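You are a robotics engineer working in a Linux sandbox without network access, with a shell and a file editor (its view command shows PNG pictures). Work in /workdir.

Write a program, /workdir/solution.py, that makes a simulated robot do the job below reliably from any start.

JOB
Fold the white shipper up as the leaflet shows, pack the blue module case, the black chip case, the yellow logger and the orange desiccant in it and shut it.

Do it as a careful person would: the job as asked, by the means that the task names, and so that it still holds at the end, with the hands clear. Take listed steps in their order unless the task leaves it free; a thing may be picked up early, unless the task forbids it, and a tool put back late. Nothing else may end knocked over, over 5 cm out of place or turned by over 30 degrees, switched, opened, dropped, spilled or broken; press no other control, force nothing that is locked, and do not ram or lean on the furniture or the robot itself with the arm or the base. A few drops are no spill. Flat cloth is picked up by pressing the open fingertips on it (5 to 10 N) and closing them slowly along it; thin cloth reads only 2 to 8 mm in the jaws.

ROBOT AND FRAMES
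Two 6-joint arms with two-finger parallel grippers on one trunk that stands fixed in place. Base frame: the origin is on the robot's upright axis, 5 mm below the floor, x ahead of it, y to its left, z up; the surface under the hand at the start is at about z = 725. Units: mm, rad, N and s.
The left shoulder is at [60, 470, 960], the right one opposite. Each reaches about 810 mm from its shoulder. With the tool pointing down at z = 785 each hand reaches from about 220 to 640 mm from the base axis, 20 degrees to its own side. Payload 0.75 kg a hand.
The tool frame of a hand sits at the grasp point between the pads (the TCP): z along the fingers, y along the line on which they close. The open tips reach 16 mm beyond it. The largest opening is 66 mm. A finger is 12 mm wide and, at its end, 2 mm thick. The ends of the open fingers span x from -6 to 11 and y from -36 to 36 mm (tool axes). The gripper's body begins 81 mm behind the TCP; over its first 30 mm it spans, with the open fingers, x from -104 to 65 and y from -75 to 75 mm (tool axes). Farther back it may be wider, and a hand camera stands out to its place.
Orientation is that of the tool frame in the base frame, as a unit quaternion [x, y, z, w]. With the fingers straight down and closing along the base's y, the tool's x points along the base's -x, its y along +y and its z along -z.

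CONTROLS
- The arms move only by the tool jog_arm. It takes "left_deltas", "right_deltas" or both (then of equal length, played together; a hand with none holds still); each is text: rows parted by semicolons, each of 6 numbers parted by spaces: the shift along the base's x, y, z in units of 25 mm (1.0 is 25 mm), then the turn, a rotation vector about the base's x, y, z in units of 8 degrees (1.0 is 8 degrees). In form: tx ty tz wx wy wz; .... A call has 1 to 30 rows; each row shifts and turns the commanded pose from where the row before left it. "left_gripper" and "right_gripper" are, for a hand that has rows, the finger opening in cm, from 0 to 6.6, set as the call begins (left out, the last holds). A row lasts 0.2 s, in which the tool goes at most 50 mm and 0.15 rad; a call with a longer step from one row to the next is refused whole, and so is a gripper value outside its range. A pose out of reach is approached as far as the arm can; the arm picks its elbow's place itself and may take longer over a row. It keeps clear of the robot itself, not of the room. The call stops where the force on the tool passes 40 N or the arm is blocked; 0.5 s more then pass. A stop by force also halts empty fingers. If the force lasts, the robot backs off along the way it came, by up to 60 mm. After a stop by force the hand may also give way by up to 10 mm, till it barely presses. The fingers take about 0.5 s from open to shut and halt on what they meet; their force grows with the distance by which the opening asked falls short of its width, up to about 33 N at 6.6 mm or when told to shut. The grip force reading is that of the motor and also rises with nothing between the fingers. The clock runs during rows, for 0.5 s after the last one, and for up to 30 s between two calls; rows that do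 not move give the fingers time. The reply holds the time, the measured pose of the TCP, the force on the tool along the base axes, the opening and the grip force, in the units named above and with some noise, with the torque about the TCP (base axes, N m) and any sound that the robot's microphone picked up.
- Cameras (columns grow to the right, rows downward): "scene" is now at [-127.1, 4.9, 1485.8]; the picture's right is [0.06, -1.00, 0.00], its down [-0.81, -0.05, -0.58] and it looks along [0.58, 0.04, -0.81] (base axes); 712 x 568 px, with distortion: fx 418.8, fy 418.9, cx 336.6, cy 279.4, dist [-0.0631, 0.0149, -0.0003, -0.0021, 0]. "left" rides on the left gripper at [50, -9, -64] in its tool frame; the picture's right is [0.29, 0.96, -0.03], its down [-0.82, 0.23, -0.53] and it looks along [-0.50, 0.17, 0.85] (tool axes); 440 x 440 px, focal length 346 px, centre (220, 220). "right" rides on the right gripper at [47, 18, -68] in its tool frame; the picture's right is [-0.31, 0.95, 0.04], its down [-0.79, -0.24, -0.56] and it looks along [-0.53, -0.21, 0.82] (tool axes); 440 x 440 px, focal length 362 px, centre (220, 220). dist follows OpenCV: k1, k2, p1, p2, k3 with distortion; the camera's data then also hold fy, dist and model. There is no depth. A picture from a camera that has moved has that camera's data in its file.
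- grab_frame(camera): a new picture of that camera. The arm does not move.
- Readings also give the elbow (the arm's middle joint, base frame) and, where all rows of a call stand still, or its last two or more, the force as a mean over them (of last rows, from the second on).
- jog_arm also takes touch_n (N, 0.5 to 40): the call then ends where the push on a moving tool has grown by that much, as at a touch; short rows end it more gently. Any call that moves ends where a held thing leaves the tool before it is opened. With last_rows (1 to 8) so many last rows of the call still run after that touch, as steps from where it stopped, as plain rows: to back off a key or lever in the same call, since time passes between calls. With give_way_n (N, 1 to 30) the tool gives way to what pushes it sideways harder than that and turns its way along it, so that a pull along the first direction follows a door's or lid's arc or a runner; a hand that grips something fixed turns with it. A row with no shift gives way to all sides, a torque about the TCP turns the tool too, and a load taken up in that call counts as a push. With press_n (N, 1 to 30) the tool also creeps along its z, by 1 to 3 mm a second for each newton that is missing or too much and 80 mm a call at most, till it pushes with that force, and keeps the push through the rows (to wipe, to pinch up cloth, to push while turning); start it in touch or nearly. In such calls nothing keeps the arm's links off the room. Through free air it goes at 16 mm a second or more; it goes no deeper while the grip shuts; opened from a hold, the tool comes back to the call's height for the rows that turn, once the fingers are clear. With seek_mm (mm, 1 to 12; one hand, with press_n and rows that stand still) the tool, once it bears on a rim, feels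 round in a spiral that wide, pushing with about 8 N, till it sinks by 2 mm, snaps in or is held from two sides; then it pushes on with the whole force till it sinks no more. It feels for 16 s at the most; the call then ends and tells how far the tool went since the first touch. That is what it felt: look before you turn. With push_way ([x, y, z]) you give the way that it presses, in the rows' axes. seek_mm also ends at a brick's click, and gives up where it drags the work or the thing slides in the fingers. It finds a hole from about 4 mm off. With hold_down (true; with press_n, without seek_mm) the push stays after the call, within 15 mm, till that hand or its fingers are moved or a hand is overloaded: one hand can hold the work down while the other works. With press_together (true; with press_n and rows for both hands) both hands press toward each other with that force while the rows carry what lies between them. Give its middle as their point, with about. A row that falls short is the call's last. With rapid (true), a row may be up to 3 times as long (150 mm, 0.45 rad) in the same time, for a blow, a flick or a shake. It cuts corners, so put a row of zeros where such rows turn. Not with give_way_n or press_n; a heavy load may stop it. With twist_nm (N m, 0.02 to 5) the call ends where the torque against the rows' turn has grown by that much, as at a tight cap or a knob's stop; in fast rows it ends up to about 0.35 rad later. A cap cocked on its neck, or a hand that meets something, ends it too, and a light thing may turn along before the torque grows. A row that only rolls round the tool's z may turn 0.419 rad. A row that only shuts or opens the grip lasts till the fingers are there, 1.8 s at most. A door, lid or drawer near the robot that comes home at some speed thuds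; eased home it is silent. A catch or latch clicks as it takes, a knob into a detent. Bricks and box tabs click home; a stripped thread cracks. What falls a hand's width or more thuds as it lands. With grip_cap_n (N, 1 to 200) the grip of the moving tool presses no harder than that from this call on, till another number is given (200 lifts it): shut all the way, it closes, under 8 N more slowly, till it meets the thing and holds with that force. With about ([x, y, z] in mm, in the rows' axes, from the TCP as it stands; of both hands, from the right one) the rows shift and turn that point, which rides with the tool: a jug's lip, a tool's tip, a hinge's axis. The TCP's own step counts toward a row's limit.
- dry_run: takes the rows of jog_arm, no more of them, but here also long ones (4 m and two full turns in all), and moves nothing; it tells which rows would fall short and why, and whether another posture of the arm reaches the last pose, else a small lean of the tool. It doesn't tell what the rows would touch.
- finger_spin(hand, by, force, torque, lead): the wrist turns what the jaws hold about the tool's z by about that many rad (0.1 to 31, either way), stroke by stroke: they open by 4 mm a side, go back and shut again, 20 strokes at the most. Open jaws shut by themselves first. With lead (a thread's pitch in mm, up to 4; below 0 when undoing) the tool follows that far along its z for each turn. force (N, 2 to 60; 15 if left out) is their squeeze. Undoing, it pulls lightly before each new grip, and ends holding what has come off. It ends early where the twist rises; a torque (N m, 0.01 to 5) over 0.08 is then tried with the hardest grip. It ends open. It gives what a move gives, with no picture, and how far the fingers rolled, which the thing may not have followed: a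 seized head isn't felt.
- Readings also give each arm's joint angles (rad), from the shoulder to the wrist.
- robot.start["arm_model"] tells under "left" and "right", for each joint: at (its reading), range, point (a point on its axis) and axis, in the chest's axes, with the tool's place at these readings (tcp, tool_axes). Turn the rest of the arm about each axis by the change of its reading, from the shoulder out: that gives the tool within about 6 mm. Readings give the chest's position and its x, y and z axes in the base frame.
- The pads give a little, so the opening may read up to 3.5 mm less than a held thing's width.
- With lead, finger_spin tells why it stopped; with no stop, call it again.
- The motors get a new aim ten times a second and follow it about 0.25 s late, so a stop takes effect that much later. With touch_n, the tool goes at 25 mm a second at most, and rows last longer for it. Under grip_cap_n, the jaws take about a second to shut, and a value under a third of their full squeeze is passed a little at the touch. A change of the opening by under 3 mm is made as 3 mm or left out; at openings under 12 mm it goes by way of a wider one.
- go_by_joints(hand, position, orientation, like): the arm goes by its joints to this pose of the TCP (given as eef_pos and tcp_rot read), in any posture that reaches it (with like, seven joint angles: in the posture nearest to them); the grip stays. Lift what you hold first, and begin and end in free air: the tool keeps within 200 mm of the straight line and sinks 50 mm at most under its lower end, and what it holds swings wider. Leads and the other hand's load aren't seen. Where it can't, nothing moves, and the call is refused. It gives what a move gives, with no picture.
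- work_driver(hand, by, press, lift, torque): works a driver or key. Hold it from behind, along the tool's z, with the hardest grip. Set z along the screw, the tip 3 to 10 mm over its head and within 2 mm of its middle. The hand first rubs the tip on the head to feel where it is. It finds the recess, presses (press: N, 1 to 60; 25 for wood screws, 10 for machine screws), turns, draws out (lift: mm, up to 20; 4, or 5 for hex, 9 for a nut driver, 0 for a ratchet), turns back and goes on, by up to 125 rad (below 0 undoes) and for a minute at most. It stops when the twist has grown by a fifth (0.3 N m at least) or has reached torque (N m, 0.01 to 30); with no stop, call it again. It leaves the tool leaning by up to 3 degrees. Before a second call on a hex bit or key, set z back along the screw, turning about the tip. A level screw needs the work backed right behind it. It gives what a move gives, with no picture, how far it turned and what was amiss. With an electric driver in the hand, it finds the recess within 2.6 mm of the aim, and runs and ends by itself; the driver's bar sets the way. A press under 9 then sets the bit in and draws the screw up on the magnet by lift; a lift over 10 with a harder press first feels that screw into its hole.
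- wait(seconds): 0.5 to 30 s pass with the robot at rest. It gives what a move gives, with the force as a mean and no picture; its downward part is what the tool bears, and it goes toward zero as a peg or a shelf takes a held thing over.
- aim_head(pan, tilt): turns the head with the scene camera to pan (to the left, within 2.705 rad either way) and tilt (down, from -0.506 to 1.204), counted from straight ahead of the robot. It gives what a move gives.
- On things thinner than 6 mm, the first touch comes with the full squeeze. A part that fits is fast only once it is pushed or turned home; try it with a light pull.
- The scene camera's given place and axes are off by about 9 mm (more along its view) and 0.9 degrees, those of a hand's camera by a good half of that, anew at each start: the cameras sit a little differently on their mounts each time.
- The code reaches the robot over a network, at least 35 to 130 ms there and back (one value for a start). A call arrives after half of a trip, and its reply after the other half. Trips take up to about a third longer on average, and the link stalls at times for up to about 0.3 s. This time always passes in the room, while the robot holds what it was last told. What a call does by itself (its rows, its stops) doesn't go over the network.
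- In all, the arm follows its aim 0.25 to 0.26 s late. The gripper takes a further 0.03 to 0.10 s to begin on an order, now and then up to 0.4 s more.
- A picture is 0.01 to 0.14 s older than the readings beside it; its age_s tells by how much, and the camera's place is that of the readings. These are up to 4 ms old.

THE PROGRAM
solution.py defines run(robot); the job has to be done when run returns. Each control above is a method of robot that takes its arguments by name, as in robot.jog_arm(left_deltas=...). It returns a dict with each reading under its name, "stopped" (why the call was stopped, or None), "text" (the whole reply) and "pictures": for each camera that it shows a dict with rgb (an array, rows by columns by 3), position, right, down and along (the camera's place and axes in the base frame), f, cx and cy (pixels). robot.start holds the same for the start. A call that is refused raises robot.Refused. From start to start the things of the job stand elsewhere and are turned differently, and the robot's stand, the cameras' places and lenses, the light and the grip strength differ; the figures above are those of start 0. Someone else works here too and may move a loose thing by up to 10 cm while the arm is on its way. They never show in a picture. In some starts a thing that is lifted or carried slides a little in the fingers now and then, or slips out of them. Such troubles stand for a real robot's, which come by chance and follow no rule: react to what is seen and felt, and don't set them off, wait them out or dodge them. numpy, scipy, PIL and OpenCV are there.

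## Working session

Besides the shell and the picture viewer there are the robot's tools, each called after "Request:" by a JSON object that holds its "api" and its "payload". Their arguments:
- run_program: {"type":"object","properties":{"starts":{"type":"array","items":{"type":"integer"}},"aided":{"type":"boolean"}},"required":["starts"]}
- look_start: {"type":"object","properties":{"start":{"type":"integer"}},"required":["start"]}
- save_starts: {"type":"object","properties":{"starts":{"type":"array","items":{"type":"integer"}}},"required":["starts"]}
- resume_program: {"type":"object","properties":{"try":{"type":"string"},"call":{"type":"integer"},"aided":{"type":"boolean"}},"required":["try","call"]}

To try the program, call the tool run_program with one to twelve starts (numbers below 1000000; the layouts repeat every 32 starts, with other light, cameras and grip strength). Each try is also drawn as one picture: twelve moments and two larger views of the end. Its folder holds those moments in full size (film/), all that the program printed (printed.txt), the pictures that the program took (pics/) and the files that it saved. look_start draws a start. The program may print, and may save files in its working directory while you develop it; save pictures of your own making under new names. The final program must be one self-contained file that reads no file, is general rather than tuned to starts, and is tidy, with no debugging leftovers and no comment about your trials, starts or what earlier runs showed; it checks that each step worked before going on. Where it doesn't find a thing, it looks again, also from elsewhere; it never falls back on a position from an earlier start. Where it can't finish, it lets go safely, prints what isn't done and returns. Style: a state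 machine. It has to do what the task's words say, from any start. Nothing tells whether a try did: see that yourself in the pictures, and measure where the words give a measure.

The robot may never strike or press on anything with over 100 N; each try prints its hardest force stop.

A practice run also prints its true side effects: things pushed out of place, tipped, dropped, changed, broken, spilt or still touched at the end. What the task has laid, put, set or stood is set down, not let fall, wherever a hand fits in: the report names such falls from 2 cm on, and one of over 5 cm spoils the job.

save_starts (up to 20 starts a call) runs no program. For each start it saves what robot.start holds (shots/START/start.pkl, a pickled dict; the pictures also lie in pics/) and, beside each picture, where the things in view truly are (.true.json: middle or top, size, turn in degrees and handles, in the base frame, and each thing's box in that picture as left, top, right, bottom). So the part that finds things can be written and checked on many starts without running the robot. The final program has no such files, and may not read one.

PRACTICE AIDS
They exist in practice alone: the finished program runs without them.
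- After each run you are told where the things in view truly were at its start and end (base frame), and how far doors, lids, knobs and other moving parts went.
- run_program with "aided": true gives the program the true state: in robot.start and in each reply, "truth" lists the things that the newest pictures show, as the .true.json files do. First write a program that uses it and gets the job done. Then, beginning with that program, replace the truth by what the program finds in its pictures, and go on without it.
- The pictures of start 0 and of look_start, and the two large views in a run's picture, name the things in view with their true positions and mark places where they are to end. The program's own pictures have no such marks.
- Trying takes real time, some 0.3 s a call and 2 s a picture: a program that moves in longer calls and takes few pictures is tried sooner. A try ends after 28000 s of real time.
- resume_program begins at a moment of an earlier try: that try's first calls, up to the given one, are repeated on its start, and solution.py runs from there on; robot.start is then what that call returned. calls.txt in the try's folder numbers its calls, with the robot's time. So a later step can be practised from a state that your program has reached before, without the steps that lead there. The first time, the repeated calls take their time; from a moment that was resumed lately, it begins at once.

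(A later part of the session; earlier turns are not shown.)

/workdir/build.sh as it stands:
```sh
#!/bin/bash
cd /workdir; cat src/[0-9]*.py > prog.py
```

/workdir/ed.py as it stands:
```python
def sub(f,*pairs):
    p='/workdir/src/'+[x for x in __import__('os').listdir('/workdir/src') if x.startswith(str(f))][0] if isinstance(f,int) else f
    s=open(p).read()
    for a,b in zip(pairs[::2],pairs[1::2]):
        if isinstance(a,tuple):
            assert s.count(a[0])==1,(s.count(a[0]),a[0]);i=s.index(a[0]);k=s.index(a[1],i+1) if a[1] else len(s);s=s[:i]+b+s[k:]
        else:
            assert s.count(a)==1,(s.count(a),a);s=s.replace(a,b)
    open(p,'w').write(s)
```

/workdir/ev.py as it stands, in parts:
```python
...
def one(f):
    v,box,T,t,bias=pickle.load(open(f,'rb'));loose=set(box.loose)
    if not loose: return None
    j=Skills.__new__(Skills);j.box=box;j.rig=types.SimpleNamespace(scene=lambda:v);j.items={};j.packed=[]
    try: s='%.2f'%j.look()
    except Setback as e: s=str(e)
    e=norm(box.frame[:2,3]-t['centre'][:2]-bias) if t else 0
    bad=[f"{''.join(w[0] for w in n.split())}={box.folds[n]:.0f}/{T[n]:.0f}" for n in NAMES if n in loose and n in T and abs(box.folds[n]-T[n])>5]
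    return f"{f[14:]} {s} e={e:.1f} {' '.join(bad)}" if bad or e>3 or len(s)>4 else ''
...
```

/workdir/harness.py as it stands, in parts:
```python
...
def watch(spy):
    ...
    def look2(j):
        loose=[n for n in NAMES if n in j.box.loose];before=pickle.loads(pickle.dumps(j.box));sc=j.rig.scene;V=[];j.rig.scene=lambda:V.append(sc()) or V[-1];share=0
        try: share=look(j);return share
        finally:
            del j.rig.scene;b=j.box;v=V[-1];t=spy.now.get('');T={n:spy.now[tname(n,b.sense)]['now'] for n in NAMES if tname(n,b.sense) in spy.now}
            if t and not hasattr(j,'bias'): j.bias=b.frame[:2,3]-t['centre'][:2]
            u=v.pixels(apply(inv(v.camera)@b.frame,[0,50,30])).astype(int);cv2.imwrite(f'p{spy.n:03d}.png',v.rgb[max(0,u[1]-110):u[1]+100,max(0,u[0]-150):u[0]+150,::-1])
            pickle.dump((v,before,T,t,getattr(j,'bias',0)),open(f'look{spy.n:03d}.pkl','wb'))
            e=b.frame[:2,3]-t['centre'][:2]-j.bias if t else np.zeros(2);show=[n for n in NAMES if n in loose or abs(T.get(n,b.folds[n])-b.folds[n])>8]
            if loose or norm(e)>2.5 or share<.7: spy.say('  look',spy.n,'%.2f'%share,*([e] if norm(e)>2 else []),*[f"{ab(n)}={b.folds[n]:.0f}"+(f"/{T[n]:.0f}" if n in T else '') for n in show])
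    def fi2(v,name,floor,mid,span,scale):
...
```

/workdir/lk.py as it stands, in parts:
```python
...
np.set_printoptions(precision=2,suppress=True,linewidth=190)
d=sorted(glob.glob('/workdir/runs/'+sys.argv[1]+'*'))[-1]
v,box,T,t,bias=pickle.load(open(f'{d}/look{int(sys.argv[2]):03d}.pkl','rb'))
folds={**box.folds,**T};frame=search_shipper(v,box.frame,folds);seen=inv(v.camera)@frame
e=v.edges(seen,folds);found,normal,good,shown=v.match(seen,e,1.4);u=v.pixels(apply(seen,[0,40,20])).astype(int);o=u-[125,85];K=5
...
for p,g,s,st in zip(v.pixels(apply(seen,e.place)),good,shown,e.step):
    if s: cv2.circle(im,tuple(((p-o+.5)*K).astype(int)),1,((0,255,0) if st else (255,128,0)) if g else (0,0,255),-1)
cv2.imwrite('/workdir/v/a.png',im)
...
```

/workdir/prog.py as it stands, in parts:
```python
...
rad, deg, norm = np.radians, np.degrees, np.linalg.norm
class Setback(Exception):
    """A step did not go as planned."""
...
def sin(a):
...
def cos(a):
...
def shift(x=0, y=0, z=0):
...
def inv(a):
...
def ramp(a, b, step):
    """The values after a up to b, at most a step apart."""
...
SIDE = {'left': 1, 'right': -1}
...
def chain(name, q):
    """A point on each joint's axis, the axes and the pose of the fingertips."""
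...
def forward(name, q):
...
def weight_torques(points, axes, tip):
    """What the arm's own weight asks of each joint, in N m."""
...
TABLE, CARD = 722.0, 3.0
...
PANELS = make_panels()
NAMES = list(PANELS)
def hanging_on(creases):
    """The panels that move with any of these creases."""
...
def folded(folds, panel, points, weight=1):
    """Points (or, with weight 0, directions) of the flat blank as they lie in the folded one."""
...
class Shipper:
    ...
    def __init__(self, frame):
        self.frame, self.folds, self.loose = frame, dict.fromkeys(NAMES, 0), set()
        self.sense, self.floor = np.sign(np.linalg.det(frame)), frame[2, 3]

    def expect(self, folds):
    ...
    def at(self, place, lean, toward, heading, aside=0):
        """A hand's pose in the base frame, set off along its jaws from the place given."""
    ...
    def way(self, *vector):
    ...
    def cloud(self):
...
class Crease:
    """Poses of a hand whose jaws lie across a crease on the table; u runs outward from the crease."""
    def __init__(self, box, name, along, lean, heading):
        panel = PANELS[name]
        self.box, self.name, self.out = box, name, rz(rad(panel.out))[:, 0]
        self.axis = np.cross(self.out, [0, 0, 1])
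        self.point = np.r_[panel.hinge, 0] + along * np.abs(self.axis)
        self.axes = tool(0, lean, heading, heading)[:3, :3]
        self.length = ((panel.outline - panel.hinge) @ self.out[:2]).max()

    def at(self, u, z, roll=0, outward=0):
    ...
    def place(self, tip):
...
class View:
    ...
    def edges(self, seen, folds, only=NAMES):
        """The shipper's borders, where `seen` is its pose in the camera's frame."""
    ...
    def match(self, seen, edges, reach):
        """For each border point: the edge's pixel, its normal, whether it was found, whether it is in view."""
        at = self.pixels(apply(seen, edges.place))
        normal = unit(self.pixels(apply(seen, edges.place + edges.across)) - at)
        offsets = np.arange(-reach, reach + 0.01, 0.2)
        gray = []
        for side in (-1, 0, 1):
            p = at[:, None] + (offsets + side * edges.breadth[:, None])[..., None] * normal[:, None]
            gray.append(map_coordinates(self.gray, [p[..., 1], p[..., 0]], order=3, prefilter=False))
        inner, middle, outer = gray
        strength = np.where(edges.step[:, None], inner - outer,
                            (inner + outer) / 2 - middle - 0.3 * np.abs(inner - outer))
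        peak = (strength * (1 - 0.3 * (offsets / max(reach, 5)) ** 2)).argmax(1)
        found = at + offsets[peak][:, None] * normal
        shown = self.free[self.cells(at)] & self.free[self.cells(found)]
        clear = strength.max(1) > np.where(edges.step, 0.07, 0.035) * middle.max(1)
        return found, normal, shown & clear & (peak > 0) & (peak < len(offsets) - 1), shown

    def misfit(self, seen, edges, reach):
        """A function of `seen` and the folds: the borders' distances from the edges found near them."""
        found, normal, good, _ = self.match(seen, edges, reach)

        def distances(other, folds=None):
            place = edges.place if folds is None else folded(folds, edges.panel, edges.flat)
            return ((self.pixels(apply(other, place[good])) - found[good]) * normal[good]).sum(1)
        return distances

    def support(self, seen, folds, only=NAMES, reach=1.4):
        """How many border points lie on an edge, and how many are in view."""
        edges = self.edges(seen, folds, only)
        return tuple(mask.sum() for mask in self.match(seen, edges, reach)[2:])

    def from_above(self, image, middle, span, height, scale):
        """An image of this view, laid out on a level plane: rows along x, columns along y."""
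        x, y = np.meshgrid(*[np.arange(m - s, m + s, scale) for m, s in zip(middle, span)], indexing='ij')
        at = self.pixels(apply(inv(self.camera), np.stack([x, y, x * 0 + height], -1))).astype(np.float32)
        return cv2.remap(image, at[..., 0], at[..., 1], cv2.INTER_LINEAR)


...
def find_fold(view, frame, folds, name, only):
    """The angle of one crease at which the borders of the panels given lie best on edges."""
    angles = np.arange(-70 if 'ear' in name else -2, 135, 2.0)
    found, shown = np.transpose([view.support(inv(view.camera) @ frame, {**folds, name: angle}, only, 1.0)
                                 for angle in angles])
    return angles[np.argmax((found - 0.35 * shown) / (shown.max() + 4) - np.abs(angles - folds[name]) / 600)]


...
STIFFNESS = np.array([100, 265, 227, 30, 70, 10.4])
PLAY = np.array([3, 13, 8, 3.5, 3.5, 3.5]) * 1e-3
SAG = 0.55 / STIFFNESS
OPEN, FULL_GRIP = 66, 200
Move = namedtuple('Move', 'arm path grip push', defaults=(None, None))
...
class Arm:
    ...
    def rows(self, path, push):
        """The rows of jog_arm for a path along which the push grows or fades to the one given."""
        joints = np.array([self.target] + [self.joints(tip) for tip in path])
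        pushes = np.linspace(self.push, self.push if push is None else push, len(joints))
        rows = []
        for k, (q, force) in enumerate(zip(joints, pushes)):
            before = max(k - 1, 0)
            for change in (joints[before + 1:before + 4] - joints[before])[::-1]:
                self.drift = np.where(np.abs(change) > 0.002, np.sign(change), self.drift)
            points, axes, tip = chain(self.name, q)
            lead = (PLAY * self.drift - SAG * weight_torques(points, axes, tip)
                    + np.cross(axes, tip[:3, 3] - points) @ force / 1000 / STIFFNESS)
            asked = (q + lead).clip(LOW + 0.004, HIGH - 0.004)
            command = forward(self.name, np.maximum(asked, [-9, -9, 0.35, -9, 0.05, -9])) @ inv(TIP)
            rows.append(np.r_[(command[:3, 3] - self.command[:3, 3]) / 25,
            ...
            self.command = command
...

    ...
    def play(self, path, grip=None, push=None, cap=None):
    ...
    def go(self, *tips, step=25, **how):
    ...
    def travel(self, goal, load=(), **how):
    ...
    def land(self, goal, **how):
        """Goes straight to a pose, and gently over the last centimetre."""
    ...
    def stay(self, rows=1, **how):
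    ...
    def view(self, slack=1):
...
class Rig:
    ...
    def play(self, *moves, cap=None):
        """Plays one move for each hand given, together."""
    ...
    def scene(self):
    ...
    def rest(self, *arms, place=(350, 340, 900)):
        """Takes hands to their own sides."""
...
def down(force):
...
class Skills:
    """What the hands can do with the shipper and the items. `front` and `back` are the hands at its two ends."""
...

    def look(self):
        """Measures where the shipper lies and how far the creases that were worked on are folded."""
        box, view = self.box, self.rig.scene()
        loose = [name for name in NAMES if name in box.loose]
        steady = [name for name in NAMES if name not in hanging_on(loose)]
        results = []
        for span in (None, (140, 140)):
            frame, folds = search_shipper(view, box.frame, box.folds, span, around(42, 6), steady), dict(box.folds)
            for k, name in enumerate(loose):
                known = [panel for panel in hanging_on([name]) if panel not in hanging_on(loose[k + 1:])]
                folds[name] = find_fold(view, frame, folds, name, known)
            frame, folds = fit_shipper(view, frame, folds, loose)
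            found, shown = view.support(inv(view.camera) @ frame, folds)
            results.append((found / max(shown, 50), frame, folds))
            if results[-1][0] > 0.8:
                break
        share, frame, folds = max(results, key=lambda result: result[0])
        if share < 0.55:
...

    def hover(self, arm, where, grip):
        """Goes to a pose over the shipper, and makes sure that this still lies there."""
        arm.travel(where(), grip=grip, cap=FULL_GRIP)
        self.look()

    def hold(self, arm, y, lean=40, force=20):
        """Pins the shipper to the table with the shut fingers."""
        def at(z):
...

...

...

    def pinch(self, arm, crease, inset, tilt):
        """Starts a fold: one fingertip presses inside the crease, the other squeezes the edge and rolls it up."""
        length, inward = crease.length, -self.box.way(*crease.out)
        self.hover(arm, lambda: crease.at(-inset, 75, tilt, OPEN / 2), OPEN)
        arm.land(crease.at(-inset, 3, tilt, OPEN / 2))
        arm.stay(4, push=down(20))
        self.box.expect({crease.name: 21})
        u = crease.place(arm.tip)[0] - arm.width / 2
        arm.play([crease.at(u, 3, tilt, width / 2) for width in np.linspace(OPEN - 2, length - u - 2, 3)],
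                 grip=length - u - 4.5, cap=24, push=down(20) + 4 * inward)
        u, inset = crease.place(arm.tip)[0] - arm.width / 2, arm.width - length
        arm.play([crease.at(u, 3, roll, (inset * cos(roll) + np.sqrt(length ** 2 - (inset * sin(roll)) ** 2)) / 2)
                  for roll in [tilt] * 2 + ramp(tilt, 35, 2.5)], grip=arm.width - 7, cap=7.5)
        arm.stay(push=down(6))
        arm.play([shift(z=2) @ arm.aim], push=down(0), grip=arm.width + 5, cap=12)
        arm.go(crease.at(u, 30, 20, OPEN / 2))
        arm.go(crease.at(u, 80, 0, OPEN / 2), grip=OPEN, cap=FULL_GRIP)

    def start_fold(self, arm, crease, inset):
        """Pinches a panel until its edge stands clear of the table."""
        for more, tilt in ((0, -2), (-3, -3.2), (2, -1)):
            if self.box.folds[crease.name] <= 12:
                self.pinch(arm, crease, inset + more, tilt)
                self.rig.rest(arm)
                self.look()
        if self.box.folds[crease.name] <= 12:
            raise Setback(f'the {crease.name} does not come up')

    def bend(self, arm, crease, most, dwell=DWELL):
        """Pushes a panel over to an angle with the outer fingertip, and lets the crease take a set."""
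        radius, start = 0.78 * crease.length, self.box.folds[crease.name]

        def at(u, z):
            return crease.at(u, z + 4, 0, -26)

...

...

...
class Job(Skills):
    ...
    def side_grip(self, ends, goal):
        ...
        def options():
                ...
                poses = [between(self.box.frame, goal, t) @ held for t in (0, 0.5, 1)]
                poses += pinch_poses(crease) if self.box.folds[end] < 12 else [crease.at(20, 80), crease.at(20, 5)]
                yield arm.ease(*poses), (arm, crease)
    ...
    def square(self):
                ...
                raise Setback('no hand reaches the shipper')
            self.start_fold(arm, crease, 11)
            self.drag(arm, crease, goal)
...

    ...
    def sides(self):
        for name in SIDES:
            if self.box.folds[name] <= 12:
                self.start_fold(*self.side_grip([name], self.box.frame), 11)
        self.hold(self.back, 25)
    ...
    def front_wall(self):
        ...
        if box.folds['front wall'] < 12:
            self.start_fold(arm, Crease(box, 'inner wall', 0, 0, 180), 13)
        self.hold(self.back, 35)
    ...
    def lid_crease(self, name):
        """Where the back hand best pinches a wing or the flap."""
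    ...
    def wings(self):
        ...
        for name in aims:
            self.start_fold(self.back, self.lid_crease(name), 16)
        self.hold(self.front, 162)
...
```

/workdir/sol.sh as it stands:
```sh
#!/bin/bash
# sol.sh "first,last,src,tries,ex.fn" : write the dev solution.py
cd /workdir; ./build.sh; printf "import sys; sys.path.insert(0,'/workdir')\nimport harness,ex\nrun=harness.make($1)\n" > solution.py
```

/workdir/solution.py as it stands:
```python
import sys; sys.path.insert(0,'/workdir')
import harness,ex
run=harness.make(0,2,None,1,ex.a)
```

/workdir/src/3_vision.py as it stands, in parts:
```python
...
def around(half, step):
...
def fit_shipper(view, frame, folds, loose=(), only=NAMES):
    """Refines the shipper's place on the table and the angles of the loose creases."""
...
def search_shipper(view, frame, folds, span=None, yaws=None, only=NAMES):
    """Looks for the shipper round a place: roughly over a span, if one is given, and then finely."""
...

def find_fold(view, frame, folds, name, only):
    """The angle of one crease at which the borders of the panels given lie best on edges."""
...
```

```bash
cd /workdir && tail -n 30 runs/064_*/out.txt | cut -c1-170; ./lp.py 064
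```

```text
==> runs/064_start1/out.txt <==
0 survey call 0
1 clear call 59
2 square call 61
  look 75 0.98 fs=16
  look 84 0.99 fs=17
  look 93 0.00 fs=16
  SETBACK 93 the shipper has moved [('square', 1289), ('look2', 32), ('look', 1027)]

==> runs/064_start10/out.txt <==
0 survey call 0
1 clear call 58
2 square call 60
  look 74 1.00 ns=17
  look 83 1.00 ns=45/46
  look 92 1.00 ns=60/48
3 END call 92 clock 191.1
  look 143 0.58 [-9.4  0.8] ns=60/48
  look 153 0.71 [-8.8  0.2] fs=16 ns=60/48
  look 155 0.73 [-9.   0.5] fs=16/0 ns=60/48
  look 165 0.73 [-9.9  0.6] wt=0/8 iw=19/5
  look 167 0.74 [-9.9  0.8] wt=0/8 iw=19/5 fs=16/0
  look 177 0.71 [-11.7   1.2] wt=0/8 iw=19/5 fw=24/9 ns=60/48
  look 179 0.73 [-11.7   1.3] wt=0/8 iw=19/5 fw=24/9 ns=60/48
  look 189 0.78 [-11.6   0.6] wt=0/8 iw=19/5 fw=24/9 ns=60/48 nw=24/0
  look 191 0.80 [-11.6   0.7] wt=0/8 iw=19/5 fw=24/9 nw=24/0
  look 201 0.78 [-11.4   1. ] wt=0/8 iw=19/5 f=26/23 fw=24/9 ns=60/48 nw=24/0

==> runs/064_start7/out.txt <==
0 survey call 0
1 clear call 59
2 square call 61
  look 75 1.00 ns=19/20
  look 84 1.00 ns=42/44
  look 93 1.00 ns=60/47
  look 95 0.56 [-10.4  -0. ] ns=60/47
  look 102 1.00 ns=60/49
3 END call 102 clock 215.4
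  look 153 0.56 [-9.3 -0. ] ns=60/49
  look 163 0.68 [-9.3  0.7] fs=15 ns=60/49
  look 165 0.71 [-9.6  0.7] fs=15/0 ns=60/49
  look 175 0.69 [-9.2  0.1] wt=0/11 iw=21/1 ns=60/49
  look 177 0.69 [-9.4 -0.1] wt=0/11 iw=21/1 fs=15/0
  look 187 0.71 [-9.4  0.4] wt=0/11 iw=21/1 fw=44/22 ns=60/49
SETBACK no hand reaches it
  look 196 0.69 [-9.6 -0.2] fs=15/0 fw=44/22 ns=60/49
  look 206 0.71 [-9.5  0.5] wt=0/11 iw=21/1 f=25/23 fw=44/22
s/064_start1
 67 r B [418.  -51.1] q5 0.97 lean -11 | u 93.9 z 2.8 1.0 w 65.5 | u 93.3 z 3.2 0.8 w 52.6 | u 91.1 z 3.3 32.1 w 50.2
/064_start10
 66 l B [477.6  17.7] q5 0.65 lean -10 | u 90.2 z 3.2 0.5 w 65.7 | u 90.9 z 3.5 1.1 w 58.8 | u 89.1 z 4.3 34.5 w 55.0
 145 l B [409.3  57.5] q5 1.13 lean -10 | u 92.9 z 4.8 3.2 w 65.5 | u 97.0 z 3.7 2.3 w 53.5 | u 98.7 z 3.2 28.6 w 44.5
 157 l B [398.7  58.1] q5 0.66 lean -0 | u 126.6 z 3.1 0.4 w 65.3 | u 126.9 z 2.7 0.6 w 62.8 | u 125.9 z 3.0 36.4 w 59.2
 169 r B [399.7  55.4] q5 1.15 lean -1 | u 82.9 z 2.7 0.6 w 65.9 | u 80.8 z 2.8 0.6 w 53.5 | u 77.5 z 3.3 30.7 w 48.1
 181 r B [394.9  55. ] q5 0.53 lean -0 | u 80.2 z 4.1 1.4 w 65.3 | u 82.5 z 3.5 1.5 w 52.9 | u 81.5 z 3.3 27.5 w 42.8
 193 r B [396.1  56.4] q5 0.58 lean -0 | u 280.9 z 3.0 0.4 w 65.3 | u 282.5 z 2.9 0.7 w 56.5 | u 280.9 z 3.9 32.5 w 51.0
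s/064_start7
 67 r B [443.7 -56.8] q5 0.54 lean -10 | u 86.7 z 3.9 1.0 w 65.7 | u 88.6 z 3.5 1.2 w 60.1 | u 86.9 z 3.5 34.8 w 56.1
 155 r B [410.4 -66.7] q5 1.13 lean -10 | u 92.1 z 4.7 3.0 w 65.5 | u 95.3 z 4.3 2.8 w 55.2 | u 96.1 z 4.6 30.8 w 45.9
 167 r B [399.2 -68. ] q5 0.66 lean -0 | u 126.3 z 4.1 1.4 w 65.5 | u 126.7 z 3.6 1.5 w 64.1 | u 125.4 z 4.3 38.4 w 60.3
 179 l B [400.4 -65.8] q5 1.17 lean -1 | u 79.0 z 3.0 0.3 w 65.9 | u 76.0 z 2.5 -0.3 w 57.1 | u 237.8 z 32.2 2.8 w 51.2
 198 l B [394.2 -65.9] q5 0.62 lean 0 | u 280.3 z 2.3 -0.4 w 65.5 | u 281.3 z 3.1 0.7 w 57.3 | u 280.2 z 2.4 31.3 w 51.7
```

```bash
cd /workdir && export OMP_NUM_THREADS=1 OPENBLAS_NUM_THREADS=1; ./lk.py 064_start7 102 'near side'; cp v/a.png v/b.png; ./lg.py 064_start1 76 92; python3 -c "
import cv2,numpy as np
b=cv2.imread('v/b.png')[520:800,:1200]
a=np.hstack([cv2.resize(cv2.imread(f'runs/064_start1/p{k:03d}.png'),(400,280)) for k in (77,84,93)])
cv2.imwrite('v/a.png',np.vstack([b,a]))"
```

```text
loose {'near side': (60, 48.9)}
near side 0:0/32 5:0/32 10:0/32 15:0/32 20:0/32 25:0/32 30:0/32 35:0/32 40:0/32 45:0/32 50:21/32 55:0/32 60:32/32 65:0/34 70:0/65 75:0/64 80:0/64 85:0/64 90:0/64 95:1/64 100:0/64 105:0/64 110:0/64 115:1/64 120:0/64 125:0/64
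77 l land aim [-124.9  -55.     4. ] off [0.6 1.7 1.6] ask [4 8 6] w 62.8 F [-5 -6  6]
78 l drag aim [-110.5  -55.    37.5] off [ 0.8 -0.6 -0.4] ask [6 4 6] w 5.5 F [-6 -5  3]
79 l drag aim [-110.5  -55.    37.5] off [3.6 2.4 1.8] ask [ 2  6 12] w 2.1 F [ 5  5 -1]
80 l drag aim [-110.5  -55.    37.5] off [3.5 2.8 1.9] ask [ 2  6 12] w 65.5 F [1 1 0]
81 l rise aim [-110.5  -55.    92.5] off [ 0.6  1.  -1.7] ask [ 5  8 16] w 65.5 F [-1 -1 -5]
82 l rest aim [ -66.  -283.   186.8] off [2.4 0.2 0.4] ask [ 1 -1  7] w 65.5 F [ 7  3 -2]
84 l travel aim [-118.8  -55.    80. ] off [-0.1  0.1 -3.3] ask [3 7 5] w 50.4 F [-5 -5  0]
86 l land aim [-118.8  -55.    15.5] off [-1.9 -0.4 -1.8] ask [-1  2  0] w 50.4 F [0 0 3]
87 l drag aim [-109.5  -55.    28.8] off [-0.4 -0.3 -1.7] ask [5 4 4] w 1.9 F [-4 -6  2]
88 l drag aim [-109.5  -55.    28.8] off [ 0.5  0.2 -0.5] ask [ 3  5 12] w 1.9 F [ 5  5 -4]
89 l drag aim [-109.5  -55.    28.8] off [ 0.3 -0.2 -0.5] ask [ 3  5 12] w 65.9 F [ 4  5 -4]
90 l rise aim [-109.5  -55.    83.8] off [ 0.3  1.6 -1.9] ask [ 5  9 16] w 65.9 F [ 0  0 -5]
91 l rest aim [ -66.  -283.   186.8] off [ 1.6 -0.2  0. ] ask [ 1 -1  7] w 65.9 F [ 6  3 -2]
```

View /workdir/v/a.png

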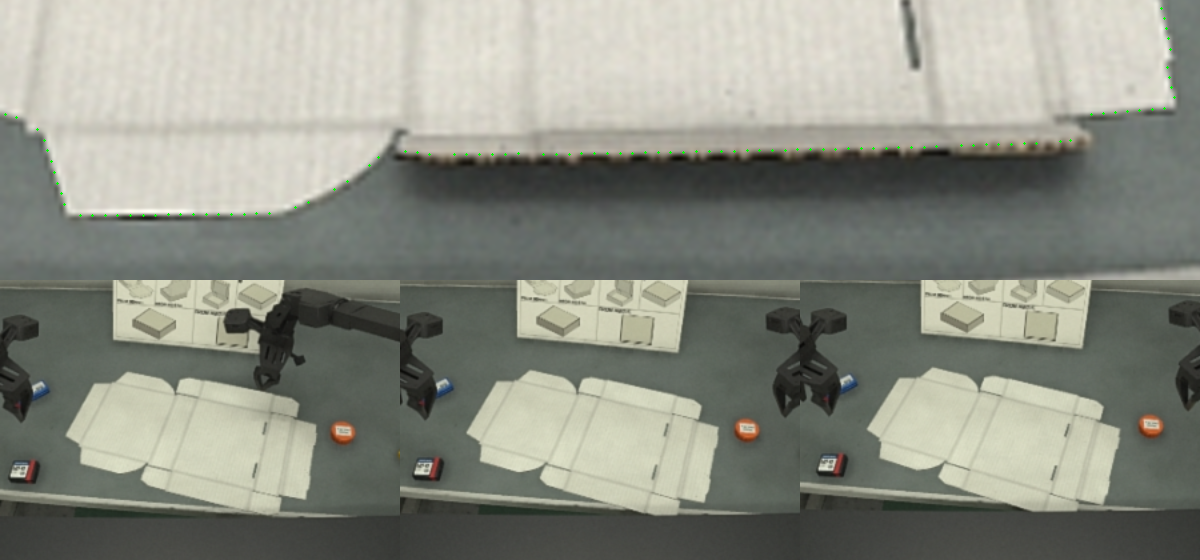

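```bash
cd /workdir && export OMP_NUM_THREADS=1 OPENBLAS_NUM_THREADS=1; sed -i "s#+sys.argv\[1\]+'\*'))\[-1\]#+sys.argv[1]+'*'))[0]#" lg.py lk.py
cat > lf.py <<'E'
import sys,pickle,glob
from prog import *
np.set_printoptions(precision=1,suppress=True,linewidth=190)
ALL=[]
def fit(E,tag):
    Y=np.array([e['asked']-e['q'] for e in E])*1e3;D=np.array([e['drift'] for e in E]);G=np.array([weight_torques(*chain(e['h'],e['q'])) for e in E]);out=[];R=Y*0
    for k in range(6):
        A=np.c_[D[:,k],D[:,k]*abs(G[:,k]),-G[:,k]] if k else D[:,:1];c=least_squares(lambda c:A@c-Y[:,k],np.zeros(A.shape[1]),loss='cauchy',f_scale=2).x;R[:,k]=Y[:,k]-A@c;out.append(f"{c} {np.std(R[:,k]):.1f}")
    print(tag,*out,'tip now',np.sqrt(np.mean([(forward(e['h'],e['q'])-forward(e['h'],e['target']))[:3,3]**2 for e in E],0)),'fit',np.sqrt(np.mean([(forward(e['h'],e['q'])-forward(e['h'],e['q']+r/1e3))[:3,3]**2 for e,r in zip(E,R)],0)))
for d in sorted(glob.glob('/workdir/runs/'+sys.argv[1]+'*')):
  L=pickle.load(open(d+'/log.pkl','rb'))
  for h in SIDE:
    E=[e for e in L if e['h']==h and e.get('slow')];ALL+=E
    if E: fit(E,d[-2:]+h[0])
fit(ALL,'all')
E
python3 lf.py 064
```

```text
10l [2.8] 2.7 [3.7 1.3 2.8] 3.1 [11.3 -0.9  1.6] 4.4 [2.1 3.7 3.5] 3.1 [2.7 4.4 0.5] 3.7 [  1.3  55.8 -53.1] 4.7 tip now [1.  1.  1.9] fit [0.7 0.8 0.8]
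10r [3.4] 2.9 [0.3 1.8 2.8] 2.6 [17.5 -2.8  2.1] 4.0 [ 4.  -2.1 -0.1] 3.8 [ 6.1 -5.1 -3.8] 3.6 [  3.8 -73.9  96.1] 4.1 tip now [0.9 0.9 2.6] fit [0.8 1.2 0.7]
t7l [2.7] 2.1 [1.5 1.7 2.3] 3.3 [0.9 3.  5. ] 5.5 [ 3.4  0.5 -2.1] 2.5 [ 10.7 -21.2 -33.9] 6.7 [  2.1  21.2 -98.2] 3.2 tip now [1.4 1.2 2.6] fit [1.9 1.6 1.2]
t7r [3.] 2.8 [3.9 1.3 2.5] 2.6 [0.8 1.5 1.6] 4.1 [3.1 3.1 5.8] 3.2 [ 2.  -2.8 15.8] 4.6 [  4.7 -36.6   3.4] 5.5 tip now [1.1 1.6 1.5] fit [1.  1.5 0.8]
all [3.] 3.1 [2.1 1.5 2.7] 3.3 [3.3 1.5 2.3] 6.0 [3.2 1.  2.2] 3.3 [ 4.   0.5 -1.8] 5.9 [  3.4  -2.9 -45.1] 5.1 tip now [1.1 1.2 2.2] fit [1.1 1.2 1.1]
```

```bash
cd /workdir && export OMP_NUM_THREADS=1 OPENBLAS_NUM_THREADS=1; grep -n "support(\|\.match(" src/*.py; python3 - <<'E'
from ed import sub
sub(3,"the edge's pixel, its normal, whether it was found, whether it is in view.","the edge's pixel, its normal, how clear it is, whether it is in view.",
('        clear = strength.max(1) >','\n\n    def misfit'),'''        clear = strength.max(1) / middle.max(1) / np.where(edges.step, 0.07, 0.035)
        return found, normal, clear * (shown & (peak > 0) & (peak < len(offsets) - 1)), shown''',
'''        found, normal, good, _ = self.match(seen, edges, reach)
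''','''        found, normal, clear, _ = self.match(seen, edges, reach)
        good = clear > 1
''',
('    def support(','    def from_above'),'''    def support(self, seen, folds, only=NAMES, reach=1.4, full=1):
        """How many border points lie on an edge, faint ones counting less, and how many are in view."""
        clear, shown = self.match(seen, self.edges(seen, folds, only), reach)[2:]
        return np.minimum(clear[clear > 1] / full, 1).sum(), shown.sum()

''',"only, 1.0)","only, 1.2, 4)")
sub(4,('PLAY = np','OPEN, FULL'),'''PLAY, PLAY_PER_LOAD = np.array([3, 2.5, 3, 3.3, 3.5, 3.4]) * 1e-3, 1.5e-3
SAG = np.array([0, 2.6, 2.4, 4, 2, 0]) * 1e-3
''',"""            lead = (PLAY * self.drift - SAG * weight_torques(points, axes, tip)
""","""            load = weight_torques(points, axes, tip)
            lead = ((PLAY + PLAY_PER_LOAD * np.abs(load)) * self.drift - SAG * load
""")
sub('lk.py','if g else','if g>1 else')
E
./build.sh; ./ev.py 061 062 064_start1/; python3 - <<'E'
import sys;sys.argv=['','x']
import glob,pickle,types
from prog import *
for f in ['064_start7/look093','064_start7/look102','064_start10/look092','064_start10/look083','064_start7/look084']:
    v,box,T,t,bias=pickle.load(open('runs/'+f+'.pkl','rb'));j=Skills.__new__(Skills);j.box=box;j.rig=types.SimpleNamespace(scene=lambda:v);j.look();print(round(box.folds['near side'],1),T['near side'],end='; ')
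E
```

```text
src/3_vision.py:77:        found, normal, good, _ = self.match(seen, edges, reach)
src/3_vision.py:84:    def support(self, seen, folds, only=NAMES, reach=1.4):
src/3_vision.py:87:        return tuple(mask.sum() for mask in self.match(seen, edges, reach)[2:])
src/3_vision.py:146:    found, shown = np.transpose([view.support(inv(view.camera) @ frame, {**folds, name: angle}, only, 1.0)
src/3_vision.py:169:    found, shown = np.transpose([view.support(settle_scene(view, frame), {}) for frame in (first, second)])
src/3_vision.py:185:    found, shown = view.support(seen, {})
src/3_vision.py:233:    supports = [view.support(s, {}, reach=2.5) for view, s in zip(views, seen(x))]
src/6_skills.py:35:            found, shown = view.support(inv(view.camera) @ frame, folds)
062_start7/look145.pkl 1.00 e=0.6 fbe=-14/-1
19
45.7 47.4; 47.3 48.9; 47.0 48.4; 44.8 45.9; 42.4 43.9; 
```

```bash
cd /workdir && export OMP_NUM_THREADS=1 OPENBLAS_NUM_THREADS=1; python3 - <<'E'
from ed import sub
sub(2,"""        self.length = ((panel.outline - panel.hinge) @ self.out[:2]).max()
""","""        last = PANELS['inner wall'] if name == 'wall top' else panel
        self.length = ((last.outline - panel.hinge) @ self.out[:2]).max()
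""")
sub(6,('    def look(self','    def hover'),'''    def look(self):
        """Measures where the shipper lies and how far the creases that were worked on are folded."""
        box, view, results = self.box, self.rig.scene(), []
        raised = {name for name in NAMES if box.folds[name]} - box.fixed
        for span, loose in ((None, box.loose), (None, raised), ((140, 140), box.loose)):
            results.append(measure_shipper(view, box.frame, box.folds, loose, span))
            if results[-1][0] > 0.88:
                break
        share, frame, folds = max(results, key=lambda result: result[0])
        if share < 0.6:
            raise Setback('the shipper does not look as it should')
        moved = norm(frame[:3, 3] - box.frame[:3, 3])
        box.frame, box.folds, box.loose = frame, folds, set()
        self.rig.obstacles = box.cloud()
        return moved

''',
('    def hover(','    def hold('),'''    def hover(self, arm, where, grip):
        """Goes to a pose over the shipper, and makes sure that this still lies there."""
        arm.travel(where(), grip=grip, cap=FULL_GRIP)
        if self.look() > 20:
            raise Setback('the shipper has moved')

''',
('    def pinch(self','    def bend'),'''    def pinch(self, arm, crease, inset, tilt):
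        """Raises a panel: one fingertip presses inside the crease, the other squeezes the edge and rolls it up."""
        start, inward = self.box.folds[crease.name], -self.box.way(*crease.out)
        reach, height = crease.length * cos(start), crease.length * sin(start)
        self.hover(arm, lambda: crease.at(-inset, 75, tilt, OPEN / 2), OPEN)
        arm.land(crease.at(-inset, CARD, tilt, OPEN / 2))
        arm.stay(4, push=down(20))
        self.box.expect({crease.name: start + 17})
        u = crease.place(arm.tip)[0] - arm.width / 2
        arm.play([crease.at(u, CARD, tilt, width / 2) for width in np.linspace(OPEN - 2, reach - u - 2, 3)],
                 grip=reach - u - 4.5, cap=24, push=down(20) + 4 * inward)
        u, inset = crease.place(arm.tip)[0] - arm.width / 2, arm.width - reach
        rolls = np.array([tilt] * 2 + ramp(tilt, 35 - start / 3, 2.5))
        widths = inset * cos(rolls) + np.sqrt(crease.length ** 2 - (height + inset * sin(rolls)) ** 2)
        arm.play([crease.at(u, CARD, roll, width / 2) for roll, width in zip(rolls, widths)],
                 grip=widths[-1] - 5, cap=7.5)
        arm.stay(push=down(6))
        arm.play([shift(z=2) @ arm.aim], push=down(0), grip=arm.width + 5, cap=12)
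        arm.go(crease.at(u, 30, 20, OPEN / 2), grip=OPEN if start > 8 else None)
        arm.go(crease.at(u, 80, 0, OPEN / 2), grip=OPEN, cap=FULL_GRIP)

    def start_fold(self, arm, crease, least=12):
        """Pinches a panel until it stands at an angle."""
        inset = min(16, OPEN - crease.length - 5.5)
        for more, tilt in ((0, -2), (0, -2), (-3, -3.2), (2, -1), (0, -2)):
            if self.box.folds[crease.name] < least:
                self.pinch(arm, crease, inset + more, tilt)
                self.rig.rest(arm)
                self.look()
        if self.box.folds[crease.name] < least:
            raise Setback(f'the {crease.name} does not come up')

''')
sub(3,'def find_fold(','''def measure_shipper(view, frame, folds, loose, span):
    """The share of its borders that lie on edges, the shipper's place and its folds."""
    loose, folds = [name for name in NAMES if name in loose], dict(folds)
    steady = [name for name in NAMES if name not in hanging_on(loose)]
    frame = search_shipper(view, frame, folds, span, around(42, 6), steady)
    for k, name in enumerate(loose):
        known = [panel for panel in hanging_on([name]) if panel not in hanging_on(loose[k + 1:])]
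        folds[name] = find_fold(view, frame, folds, name, known)
    frame, folds = fit_shipper(view, frame, folds, loose)
    found, shown = view.support(inv(view.camera) @ frame, folds)
    return found / max(shown, 50), frame, folds


def find_fold(''')
sub(2,"self.frame, self.folds, self.loose = frame, dict.fromkeys(NAMES, 0), set()","self.frame, self.folds, self.loose, self.fixed = frame, dict.fromkeys(NAMES, 0), set(), set()")
sub(7,'self.start_fold(arm, crease, 11)','self.start_fold(arm, crease, 27)','self.box.frame), 11)','self.box.frame))',
"if self.box.folds[end] < 12 else","if self.box.folds[end] < 27 else","self.box.folds[name] <= 12","self.box.folds[name] < 12",
"Crease(box, 'inner wall', 0, 0, 180), 13)","Crease(box, 'wall top', 0, 0, 180), 9)","self.lid_crease(name), 16)","self.lid_crease(name))")
sub('harness.py',"try: share=look(j);return share","try: return look(j)","            del j.rig.scene;b=j.box;v=V[-1];","            del j.rig.scene;b=j.box;v=V[-1];share=np.divide(*v.support(inv(v.camera)@b.frame,b.folds));","share<.7","share<.85")
sub('ev.py',"try: s='%.2f'%j.look()","try: box.__dict__.setdefault('fixed',set());j.look();s='%.2f'%np.divide(*v.support(inv(v.camera)@box.frame,box.folds))")
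E
./sol.sh "0,4"; ./ev.py 062 064_start1/; cat mock.py | head -50
```

```text
062_start7/look145.pkl 1.00 e=0.6 fbe=-14/-1
13
"""offline kinematic check: mock.py first last [starts...]"""
from tu import *
import prog,sys,traceback,harness
from multiprocessing import Pool
class Refused(Exception): pass
def edgepts(P): return np.vstack([np.linspace(a,b,5) for a,b in itertools.combinations(P,2)])
class Mock:
    Refused=Refused
    def __init__(s,i): s.start=util.start(i);s.T={h:Tof(s.start,h)@inv(TIP) for h in SIDE};s.w=dict.fromkeys(SIDE,66);s.worst={};s.rows=0;s.held=0
    def note(s,k,v):
        if v<s.worst.get(k,(1e9,))[0]: s.worst[k]=(round(v,2 if abs(v)<1 else None),[f.lineno for f in traceback.extract_stack() if f.filename.endswith('prog.py')][:2])
    def reply(s):
        r=dict(text='',stopped=None)
        for h,a in s.job.rig.arms.items(): r.update({h+'_joint angles':np.insert(a.target,2,0),h+'_gripper_width':s.w[h],h+'_eef_pos':s.T[h][:3,3],h+'_tcp_rot':Rotation.from_matrix(s.T[h][:3,:3]).as_quat()})
        return r
    def wait(s,seconds): s.rows+=seconds*5;return s.reply()
    def jog_arm(s,**k):
        for h in SIDE:
            if h+'_gripper' in k: s.w[h]=max(k[h+'_gripper']*10+(6 if k.get('grip_cap_n')==24 else 0),s.held if k.get('grip_cap_n')==12 else 0)
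            if h+'_deltas' in k:
                R=np.array([r.split() for r in k[h+'_deltas'].split(';')],float);s.note('row',min(1-norm(R[:,:3],axis=1).max()/2,1-rad(norm(R[:,3:],axis=1).max()*8)/.15))
        s.rows+=len(R)+3;return s.reply()
def one(i):
    m=Mock(i%32);j=m.job=Job(m);t=util.truth(i%32);w=t['white shipper'];rng=np.random.default_rng(i);z=w['centre'][2]-1.5;out=[]
    B=pose(rz(rad(w['yaw'])),[*w['centre'][:2],z]);B=B@np.diag([np.sign(B[0,0]),1,1,1])
    I={n:Item(n,np.r_[t[n]['centre'][:2],z],t[n]['yaw'],np.array(t[n]['size'][:2])) for n in ITEMS}
    fl={h:Flaws(joints=rad(rng.normal(0,[1,.4,.3,3,1.2,1.8]))) for h in SIDE}
    m.aim_head=lambda **k:m.reply();j.rig.scene=lambda:None;prog.find_blank=lambda v:B;prog.find_camera=lambda *a:0;prog.find_fingers=lambda *a:0;prog.calibrate=lambda *a:(fl,np.eye(4),B,25);j.rig.clicks=2
    for a in j.rig.arms.values(): a.view=lambda **k:None
    def fi(v,n,*a): m.held=I[n].size[1];return I[n]
    prog.find_item=fi;prog.is_bare=lambda v,p,h:all(np.abs(item_cloud(it)-p)[:,:2].max(1).min()>h+8 for it in I.values())
    def look(): j.box.loose=set();j.rig.obstacles=j.box.cloud();m.held=0
    j.look=look;tr=j.transfer;play=j.rig.play
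    def transfer(n,g,*a):
        r=tr(n,g,*a);T=r.aim;I[n]=I[n]._replace(place=g[0][:3,3],yaw=deg(np.arctan2(T[1,0],T[0,0])));m.held=0
        if len(g)>1: out.append(n[:3])
        return r
    j.transfer=transfer
    def play2(*moves,cap=None):
        A=j.rig.arms;P={h:[a.aim] for h,a in A.items()};P.update({v.arm.name:v.path for v in moves});play(*moves,cap=cap)
        for k in range(0,max(map(len,P.values())),2):
            T={h:p[min(k,len(p)-1)] for h,p in P.items()}
            if norm(T['left'][:3,3]-T['right'][:3,3])<350: m.note('arms',hand_gap(T['left'],m.w['left'],apply(T['right'],np.vstack([edgepts(p) for p in hand_parts(m.w['right'])]))))
            for v in moves:
                h=v.arm.name;q=v.arm.joints(T[h]);H=np.vstack([apply(x,np.vstack(HAND_PARTS)) for x in (T[h],forward(h,q))])
                m.note('body',np.maximum(H[:,0]-197,H[:,2]-870).min());m.note('q5',q[4]);m.note('q3',q[2]);m.note('lim',min(*(HIGH-q),*(q-LOW)))
    j.rig.play=play2
    try:
        for n in harness.ORDER[:int(sys.argv[1])+1]: getattr(j,n)();out+=["%d,%d"%tuple(j.place[:2,3])]*(n=="survey")
    except Setback as e: out.append(('SETBACK',n,str(e),[f.lineno for f in traceback.extract_tb(e.__traceback__) if f.filename.endswith('prog.py')][:4]))
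```

```bash
cd /workdir && ./sol.sh "0,99"
```

```text
(no output)
```

Request:
{"api": "run_program", "payload": {"starts": [1,10], "aided": true}}

```text
start 1: the program ran to its end; ended at 190 s after 96 calls; force stops 1, the hardest at 40 N; side effects: shipper is still touched; picture: runs/065_start1/film.png
truly, at the start (base frame, mm): white shipper middle [417.0, -49.0, 723.0], turned -15.0 degrees; blue module case middle [543.0, 409.0, 729.0], turned 127.0 degrees; white shipper inside top [418.0, -48.0, 724.0], turned -15.0 degrees; black chip case middle [328.0, 369.0, 730.0], turned -92.0 degrees; yellow logger middle [348.0, -454.0, 730.0], turned 32.0 degrees; orange desiccant middle [423.0, -309.0, 730.0], turned 84.0 degrees; white shipper left lid wing middle [361.0, 193.0, 723.0], turned to 0.0 degrees (shut 90.0, open 0.0); white shipper lid middle [472.0, 161.0, 723.0], turned to 0.0 degrees (shut 90.0, open 0.0); white shipper left back ear middle [323.0, 90.0, 723.0], turned to 0.0 degrees (shut 90.0, open 0.0); white shipper back wall middle [445.0, 58.0, 723.0], turned to -0.0 degrees (shut 90.0, open 0.0); white shipper lid flap middle [498.0, 259.0, 723.0], turned to 0.0 degrees (shut 90.0, open 0.0); white shipper left front ear middle [267.0, -126.0, 723.0], turned to -0.0 degrees (shut 90.0, open 0.0); white shipper front wall middle [389.0, -157.0, 723.0], turned to -0.0 degrees (shut 90.0, open 0.0); white shipper left side middle [295.0, -18.0, 723.0], turned to 0.0 degrees (shut 90.0, open 0.0); white shipper wall top middle [382.0, -184.0, 723.0], turned to -0.0 degrees (shut 90.0, open 0.0); white shipper right lid wing middle [585.0, 135.0, 723.0], turned to 0.0 degrees (shut 90.0, open 0.0)
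truly, at the end (base frame, mm): white shipper middle [391.0, -49.0, 723.0], turned -19.0 degrees; blue module case middle [543.0, 409.0, 729.0], turned 127.0 degrees; white shipper inside top [392.0, -48.0, 724.0], turned -19.0 degrees; black chip case middle [328.0, 369.0, 730.0], turned -92.0 degrees; yellow logger middle [348.0, -454.0, 730.0], turned 32.0 degrees; orange desiccant middle [423.0, -309.0, 730.0], turned 84.0 degrees; white shipper right front ear middle [473.0, -197.0, 723.0], turned to 0.0 degrees (shut 90.0, open 0.0); white shipper right side middle [510.0, -91.0, 723.0], turned to 0.2 degrees (shut 90.0, open 0.0); white shipper front wall middle [354.0, -154.0, 723.0], turned to 0.1 degrees (shut 90.0, open 0.0); white shipper wall top middle [345.0, -180.0, 723.0], turned to -0.0 degrees (shut 90.0, open 0.0); white shipper inner wall middle [336.0, -206.0, 723.0], turned to -0.0 degrees (shut 90.0, open 0.0); white shipper right back ear middle [547.0, 14.0, 723.0], turned to 0.0 degrees (shut 90.0, open 0.0); white shipper back wall middle [428.0, 56.0, 723.0], turned to 0.0 degrees (shut 90.0, open 0.0); white shipper left lid wing middle [354.0, 197.0, 723.0], turned to 0.0 degrees (shut 90.0, open 0.0); white shipper left front ear middle [235.0, -114.0, 723.0], turned to -0.0 degrees (shut 90.0, open 0.0); white shipper left side middle [272.0, -7.0, 723.0], turned to 0.0 degrees (shut 90.0, open 0.0)
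truly, parts that move: white shipper left lid wing turns from 90 (shut) to 0 (open) degrees: 0 at the start, 0 to 0 on the way, 0 at the end; white shipper lid turns from 90 (shut) to 0 (open) degrees: 0 at the start, 0 to 0 on the way, 0 at the end; white shipper left back ear turns from 90 (shut) to 0 (open) degrees: 0 at the start, 0 to 0 on the way, 0 at the end; white shipper back wall turns from 90 (shut) to 0 (open) degrees: -0 at the start, -0 to -0 on the way, 0 at the end; white shipper lid flap turns from 90 (shut) to 0 (open) degrees: 0 at the start, 0 to 0 on the way, 0 at the end; white shipper left front ear turns from 90 (shut) to 0 (open) degrees: -0 at the start, -0 to -0 on the way, -0 at the end; white shipper front wall turns from 90 (shut) to 0 (open) degrees: -0 at the start, -0 to 0.1 on the way, 0.1 at the end; white shipper left side turns from 90 (shut) to 0 (open) degrees: 0 at the start, 0 to 0 on the way, 0 at the end
/workdir/prog.py:457: RuntimeWarning: invalid value encountered in divide
  clear = strength.max(1) / middle.max(1) / np.where(edges.step, 0.07, 0.035)
/workdir/prog.py:457: RuntimeWarning: divide by zero encountered in divide
  clear = strength.max(1) / middle.max(1) / np.where(edges.step, 0.07, 0.035)
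/workdir/prog.py:458: RuntimeWarning: invalid value encountered in multiply
  return found, normal, clear * (shown & (peak > 0) & (peak < len(offsets) - 1)), shown

start 10: the program ran to its end; ended at 430 s after 180 calls; force stops 1, the hardest at 40 N; side effects: shipper is still touched; shipper right back ear is still touched; picture: runs/065_start10/film.png
truly, at the start (base frame, mm): white shipper middle [477.0, 22.0, 716.0], turned 179.0 degrees; blue module case middle [531.0, 472.0, 723.0], turned 70.0 degrees; white shipper inside top [477.0, 20.0, 717.0], turned 179.0 degrees; black chip case middle [321.0, -405.0, 723.0], turned -74.0 degrees; yellow logger middle [259.0, -496.0, 723.0], turned -22.0 degrees; orange desiccant middle [506.0, 309.0, 724.0], turned 175.0 degrees; white shipper right front ear middle [353.0, 136.0, 716.0], turned to -0.0 degrees (shut 90.0, open 0.0); white shipper wall top middle [479.0, 161.0, 716.0], turned to -0.0 degrees (shut 90.0, open 0.0); white shipper front wall middle [479.0, 133.0, 716.0], turned to -0.0 degrees (shut 90.0, open 0.0); white shipper inner wall middle [480.0, 188.0, 716.0], turned to -0.0 degrees (shut 90.0, open 0.0); white shipper right side middle [351.0, 24.0, 716.0], turned to 0.0 degrees (shut 90.0, open 0.0); white shipper right lid wing middle [357.0, -197.0, 716.0], turned to 0.0 degrees (shut 90.0, open 0.0); white shipper lid middle [473.0, -196.0, 716.0], turned to 0.0 degrees (shut 90.0, open 0.0); white shipper right back ear middle [349.0, -87.0, 716.0], turned to 0.0 degrees (shut 90.0, open 0.0); white shipper left front ear middle [605.0, 132.0, 716.0], turned to -0.0 degrees (shut 90.0, open 0.0); white shipper lid flap middle [471.0, -297.0, 716.0], turned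 to 0.0 degrees (shut 90.0, open 0.0)
truly, at the end (base frame, mm): white shipper middle [414.0, 66.0, 716.0], turned -179.0 degrees; blue module case middle [531.0, 472.0, 723.0], turned 70.0 degrees; white shipper inside top [414.0, 65.0, 717.0], turned -179.0 degrees; black chip case middle [321.0, -405.0, 723.0], turned -74.0 degrees; yellow logger middle [259.0, -496.0, 723.0], turned -22.0 degrees; orange desiccant middle [506.0, 309.0, 724.0], turned 175.0 degrees; white shipper right back ear middle [297.0, -43.0, 737.0], turned to -26.0 degrees (shut 90.0, open 0.0); white shipper front wall middle [412.0, 178.0, 716.0], turned to 0.0 degrees (shut 90.0, open 0.0); white shipper right front ear middle [335.0, 154.0, 745.0], turned to 79.3 degrees (shut 90.0, open 0.0); white shipper right lid wing middle [301.0, -156.0, 716.0], turned to 0.0 degrees (shut 90.0, open 0.0); white shipper left front ear middle [493.0, 156.0, 747.0], turned to 78.5 degrees (shut 90.0, open 0.0); white shipper right side middle [308.0, 65.0, 740.0], turned to 78.9 degrees (shut 90.0, open 0.0); white shipper wall top middle [412.0, 205.0, 716.0], turned to -0.0 degrees (shut 90.0, open 0.0); white shipper left side middle [522.0, 68.0, 740.0], turned to 75.2 degrees (shut 90.0, open 0.0); white shipper back wall middle [415.0, -45.0, 716.0], turned to 0.0 degrees (shut 90.0, open 0.0); white shipper inner wall middle [412.0, 233.0, 716.0], turned to 0.0 degrees (shut 90.0, open 0.0)
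truly, parts that move: white shipper right front ear turns from 90 (shut) to 0 (open) degrees: -0 at the start, -51.5 to 134 on the way, 79.3 at the end; white shipper wall top turns from 90 (shut) to 0 (open) degrees: -0 at the start, -0 to -0 on the way, -0 at the end; white shipper front wall turns from 90 (shut) to 0 (open) degrees: -0 at the start, -0 to 0.2 on the way, 0 at the end; white shipper inner wall turns from 90 (shut) to 0 (open) degrees: -0 at the start, -0 to -0 on the way, 0 at the end; white shipper right side turns from 90 (shut) to 0 (open) degrees: 0 at the start, 0 to 152.5 on the way, 78.9 at the end; white shipper right lid wing turns from 90 (shut) to 0 (open) degrees: 0 at the start, 0 to 0 on the way, 0 at the end; white shipper lid turns from 90 (shut) to 0 (open) degrees: 0 at the start, 0 to 0.1 on the way, -0 at the end; white shipper right back ear turns from 90 (shut) to 0 (open) degrees: 0 at the start, -51.5 to 0 on the way, -26 at the end
/workdir/prog.py:457: RuntimeWarning: invalid value encountered in divide
  clear = strength.max(1) / middle.max(1) / np.where(edges.step, 0.07, 0.035)
/workdir/prog.py:457: RuntimeWarning: divide by zero encountered in divide
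  clear = strength.max(1) / middle.max(1) / np.where(edges.step, 0.07, 0.035)
/workdir/prog.py:458: RuntimeWarning: invalid value encountered in multiply
  return found, normal, clear * (shown & (peak > 0) & (peak < len(offsets) - 1)), shown
```

```bash
cd /workdir && tail -n 40 runs/065_*/out.txt | cut -c1-170
```

```text
==> runs/065_start1/out.txt <==
0 survey call 0
1 clear call 59
2 square call 61
  look 75 0.99 fs=1
  look 87 0.99 fs=1
  !! 93 ['stopped in row 17 (right hand): the force on the tool passed its limit at 40 N (the readings are from after the stop); the commanded pose is now the measured on
  SETBACK 93 stopped in row 17 (right hand): the force on the tool passed its limit at 40 N (the readin [('square', 1311), ('start_fold', 1084), ('pinch', 1072)]

==> runs/065_start10/out.txt <==
0 survey call 0
1 clear call 58
2 square call 60
  look 74 1.00 ns=18
  look 86 1.00 ns=26
  look 98 1.00 ns=29
  look 107 1.00 ns=47/48
3 sides call 107
  look 119 1.00 fs=15
  look 147 0.88 fs=85/83 ffe=-1/-1 fbe=-14/-1 ns=89/91 nfe=1/-27 nbe=-27/-27
4 ears call 147
  look 161 0.84 fs=82/80 ffe=96/79 fbe=-14/-1 ns=83/85 nfe=81/79
  !! 177 ['stopped in row 7 (right hand): the force on the tool passed its limit at 40 N (the readings are from after the stop); the commanded pose is now the measured on
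  SETBACK 177 stopped in row 7 (right hand): the force on the tool passed its limit at 40 N (the reading [('ears', 1350), ('set_folds', 1324), ('<lambda>', 1351)]
```

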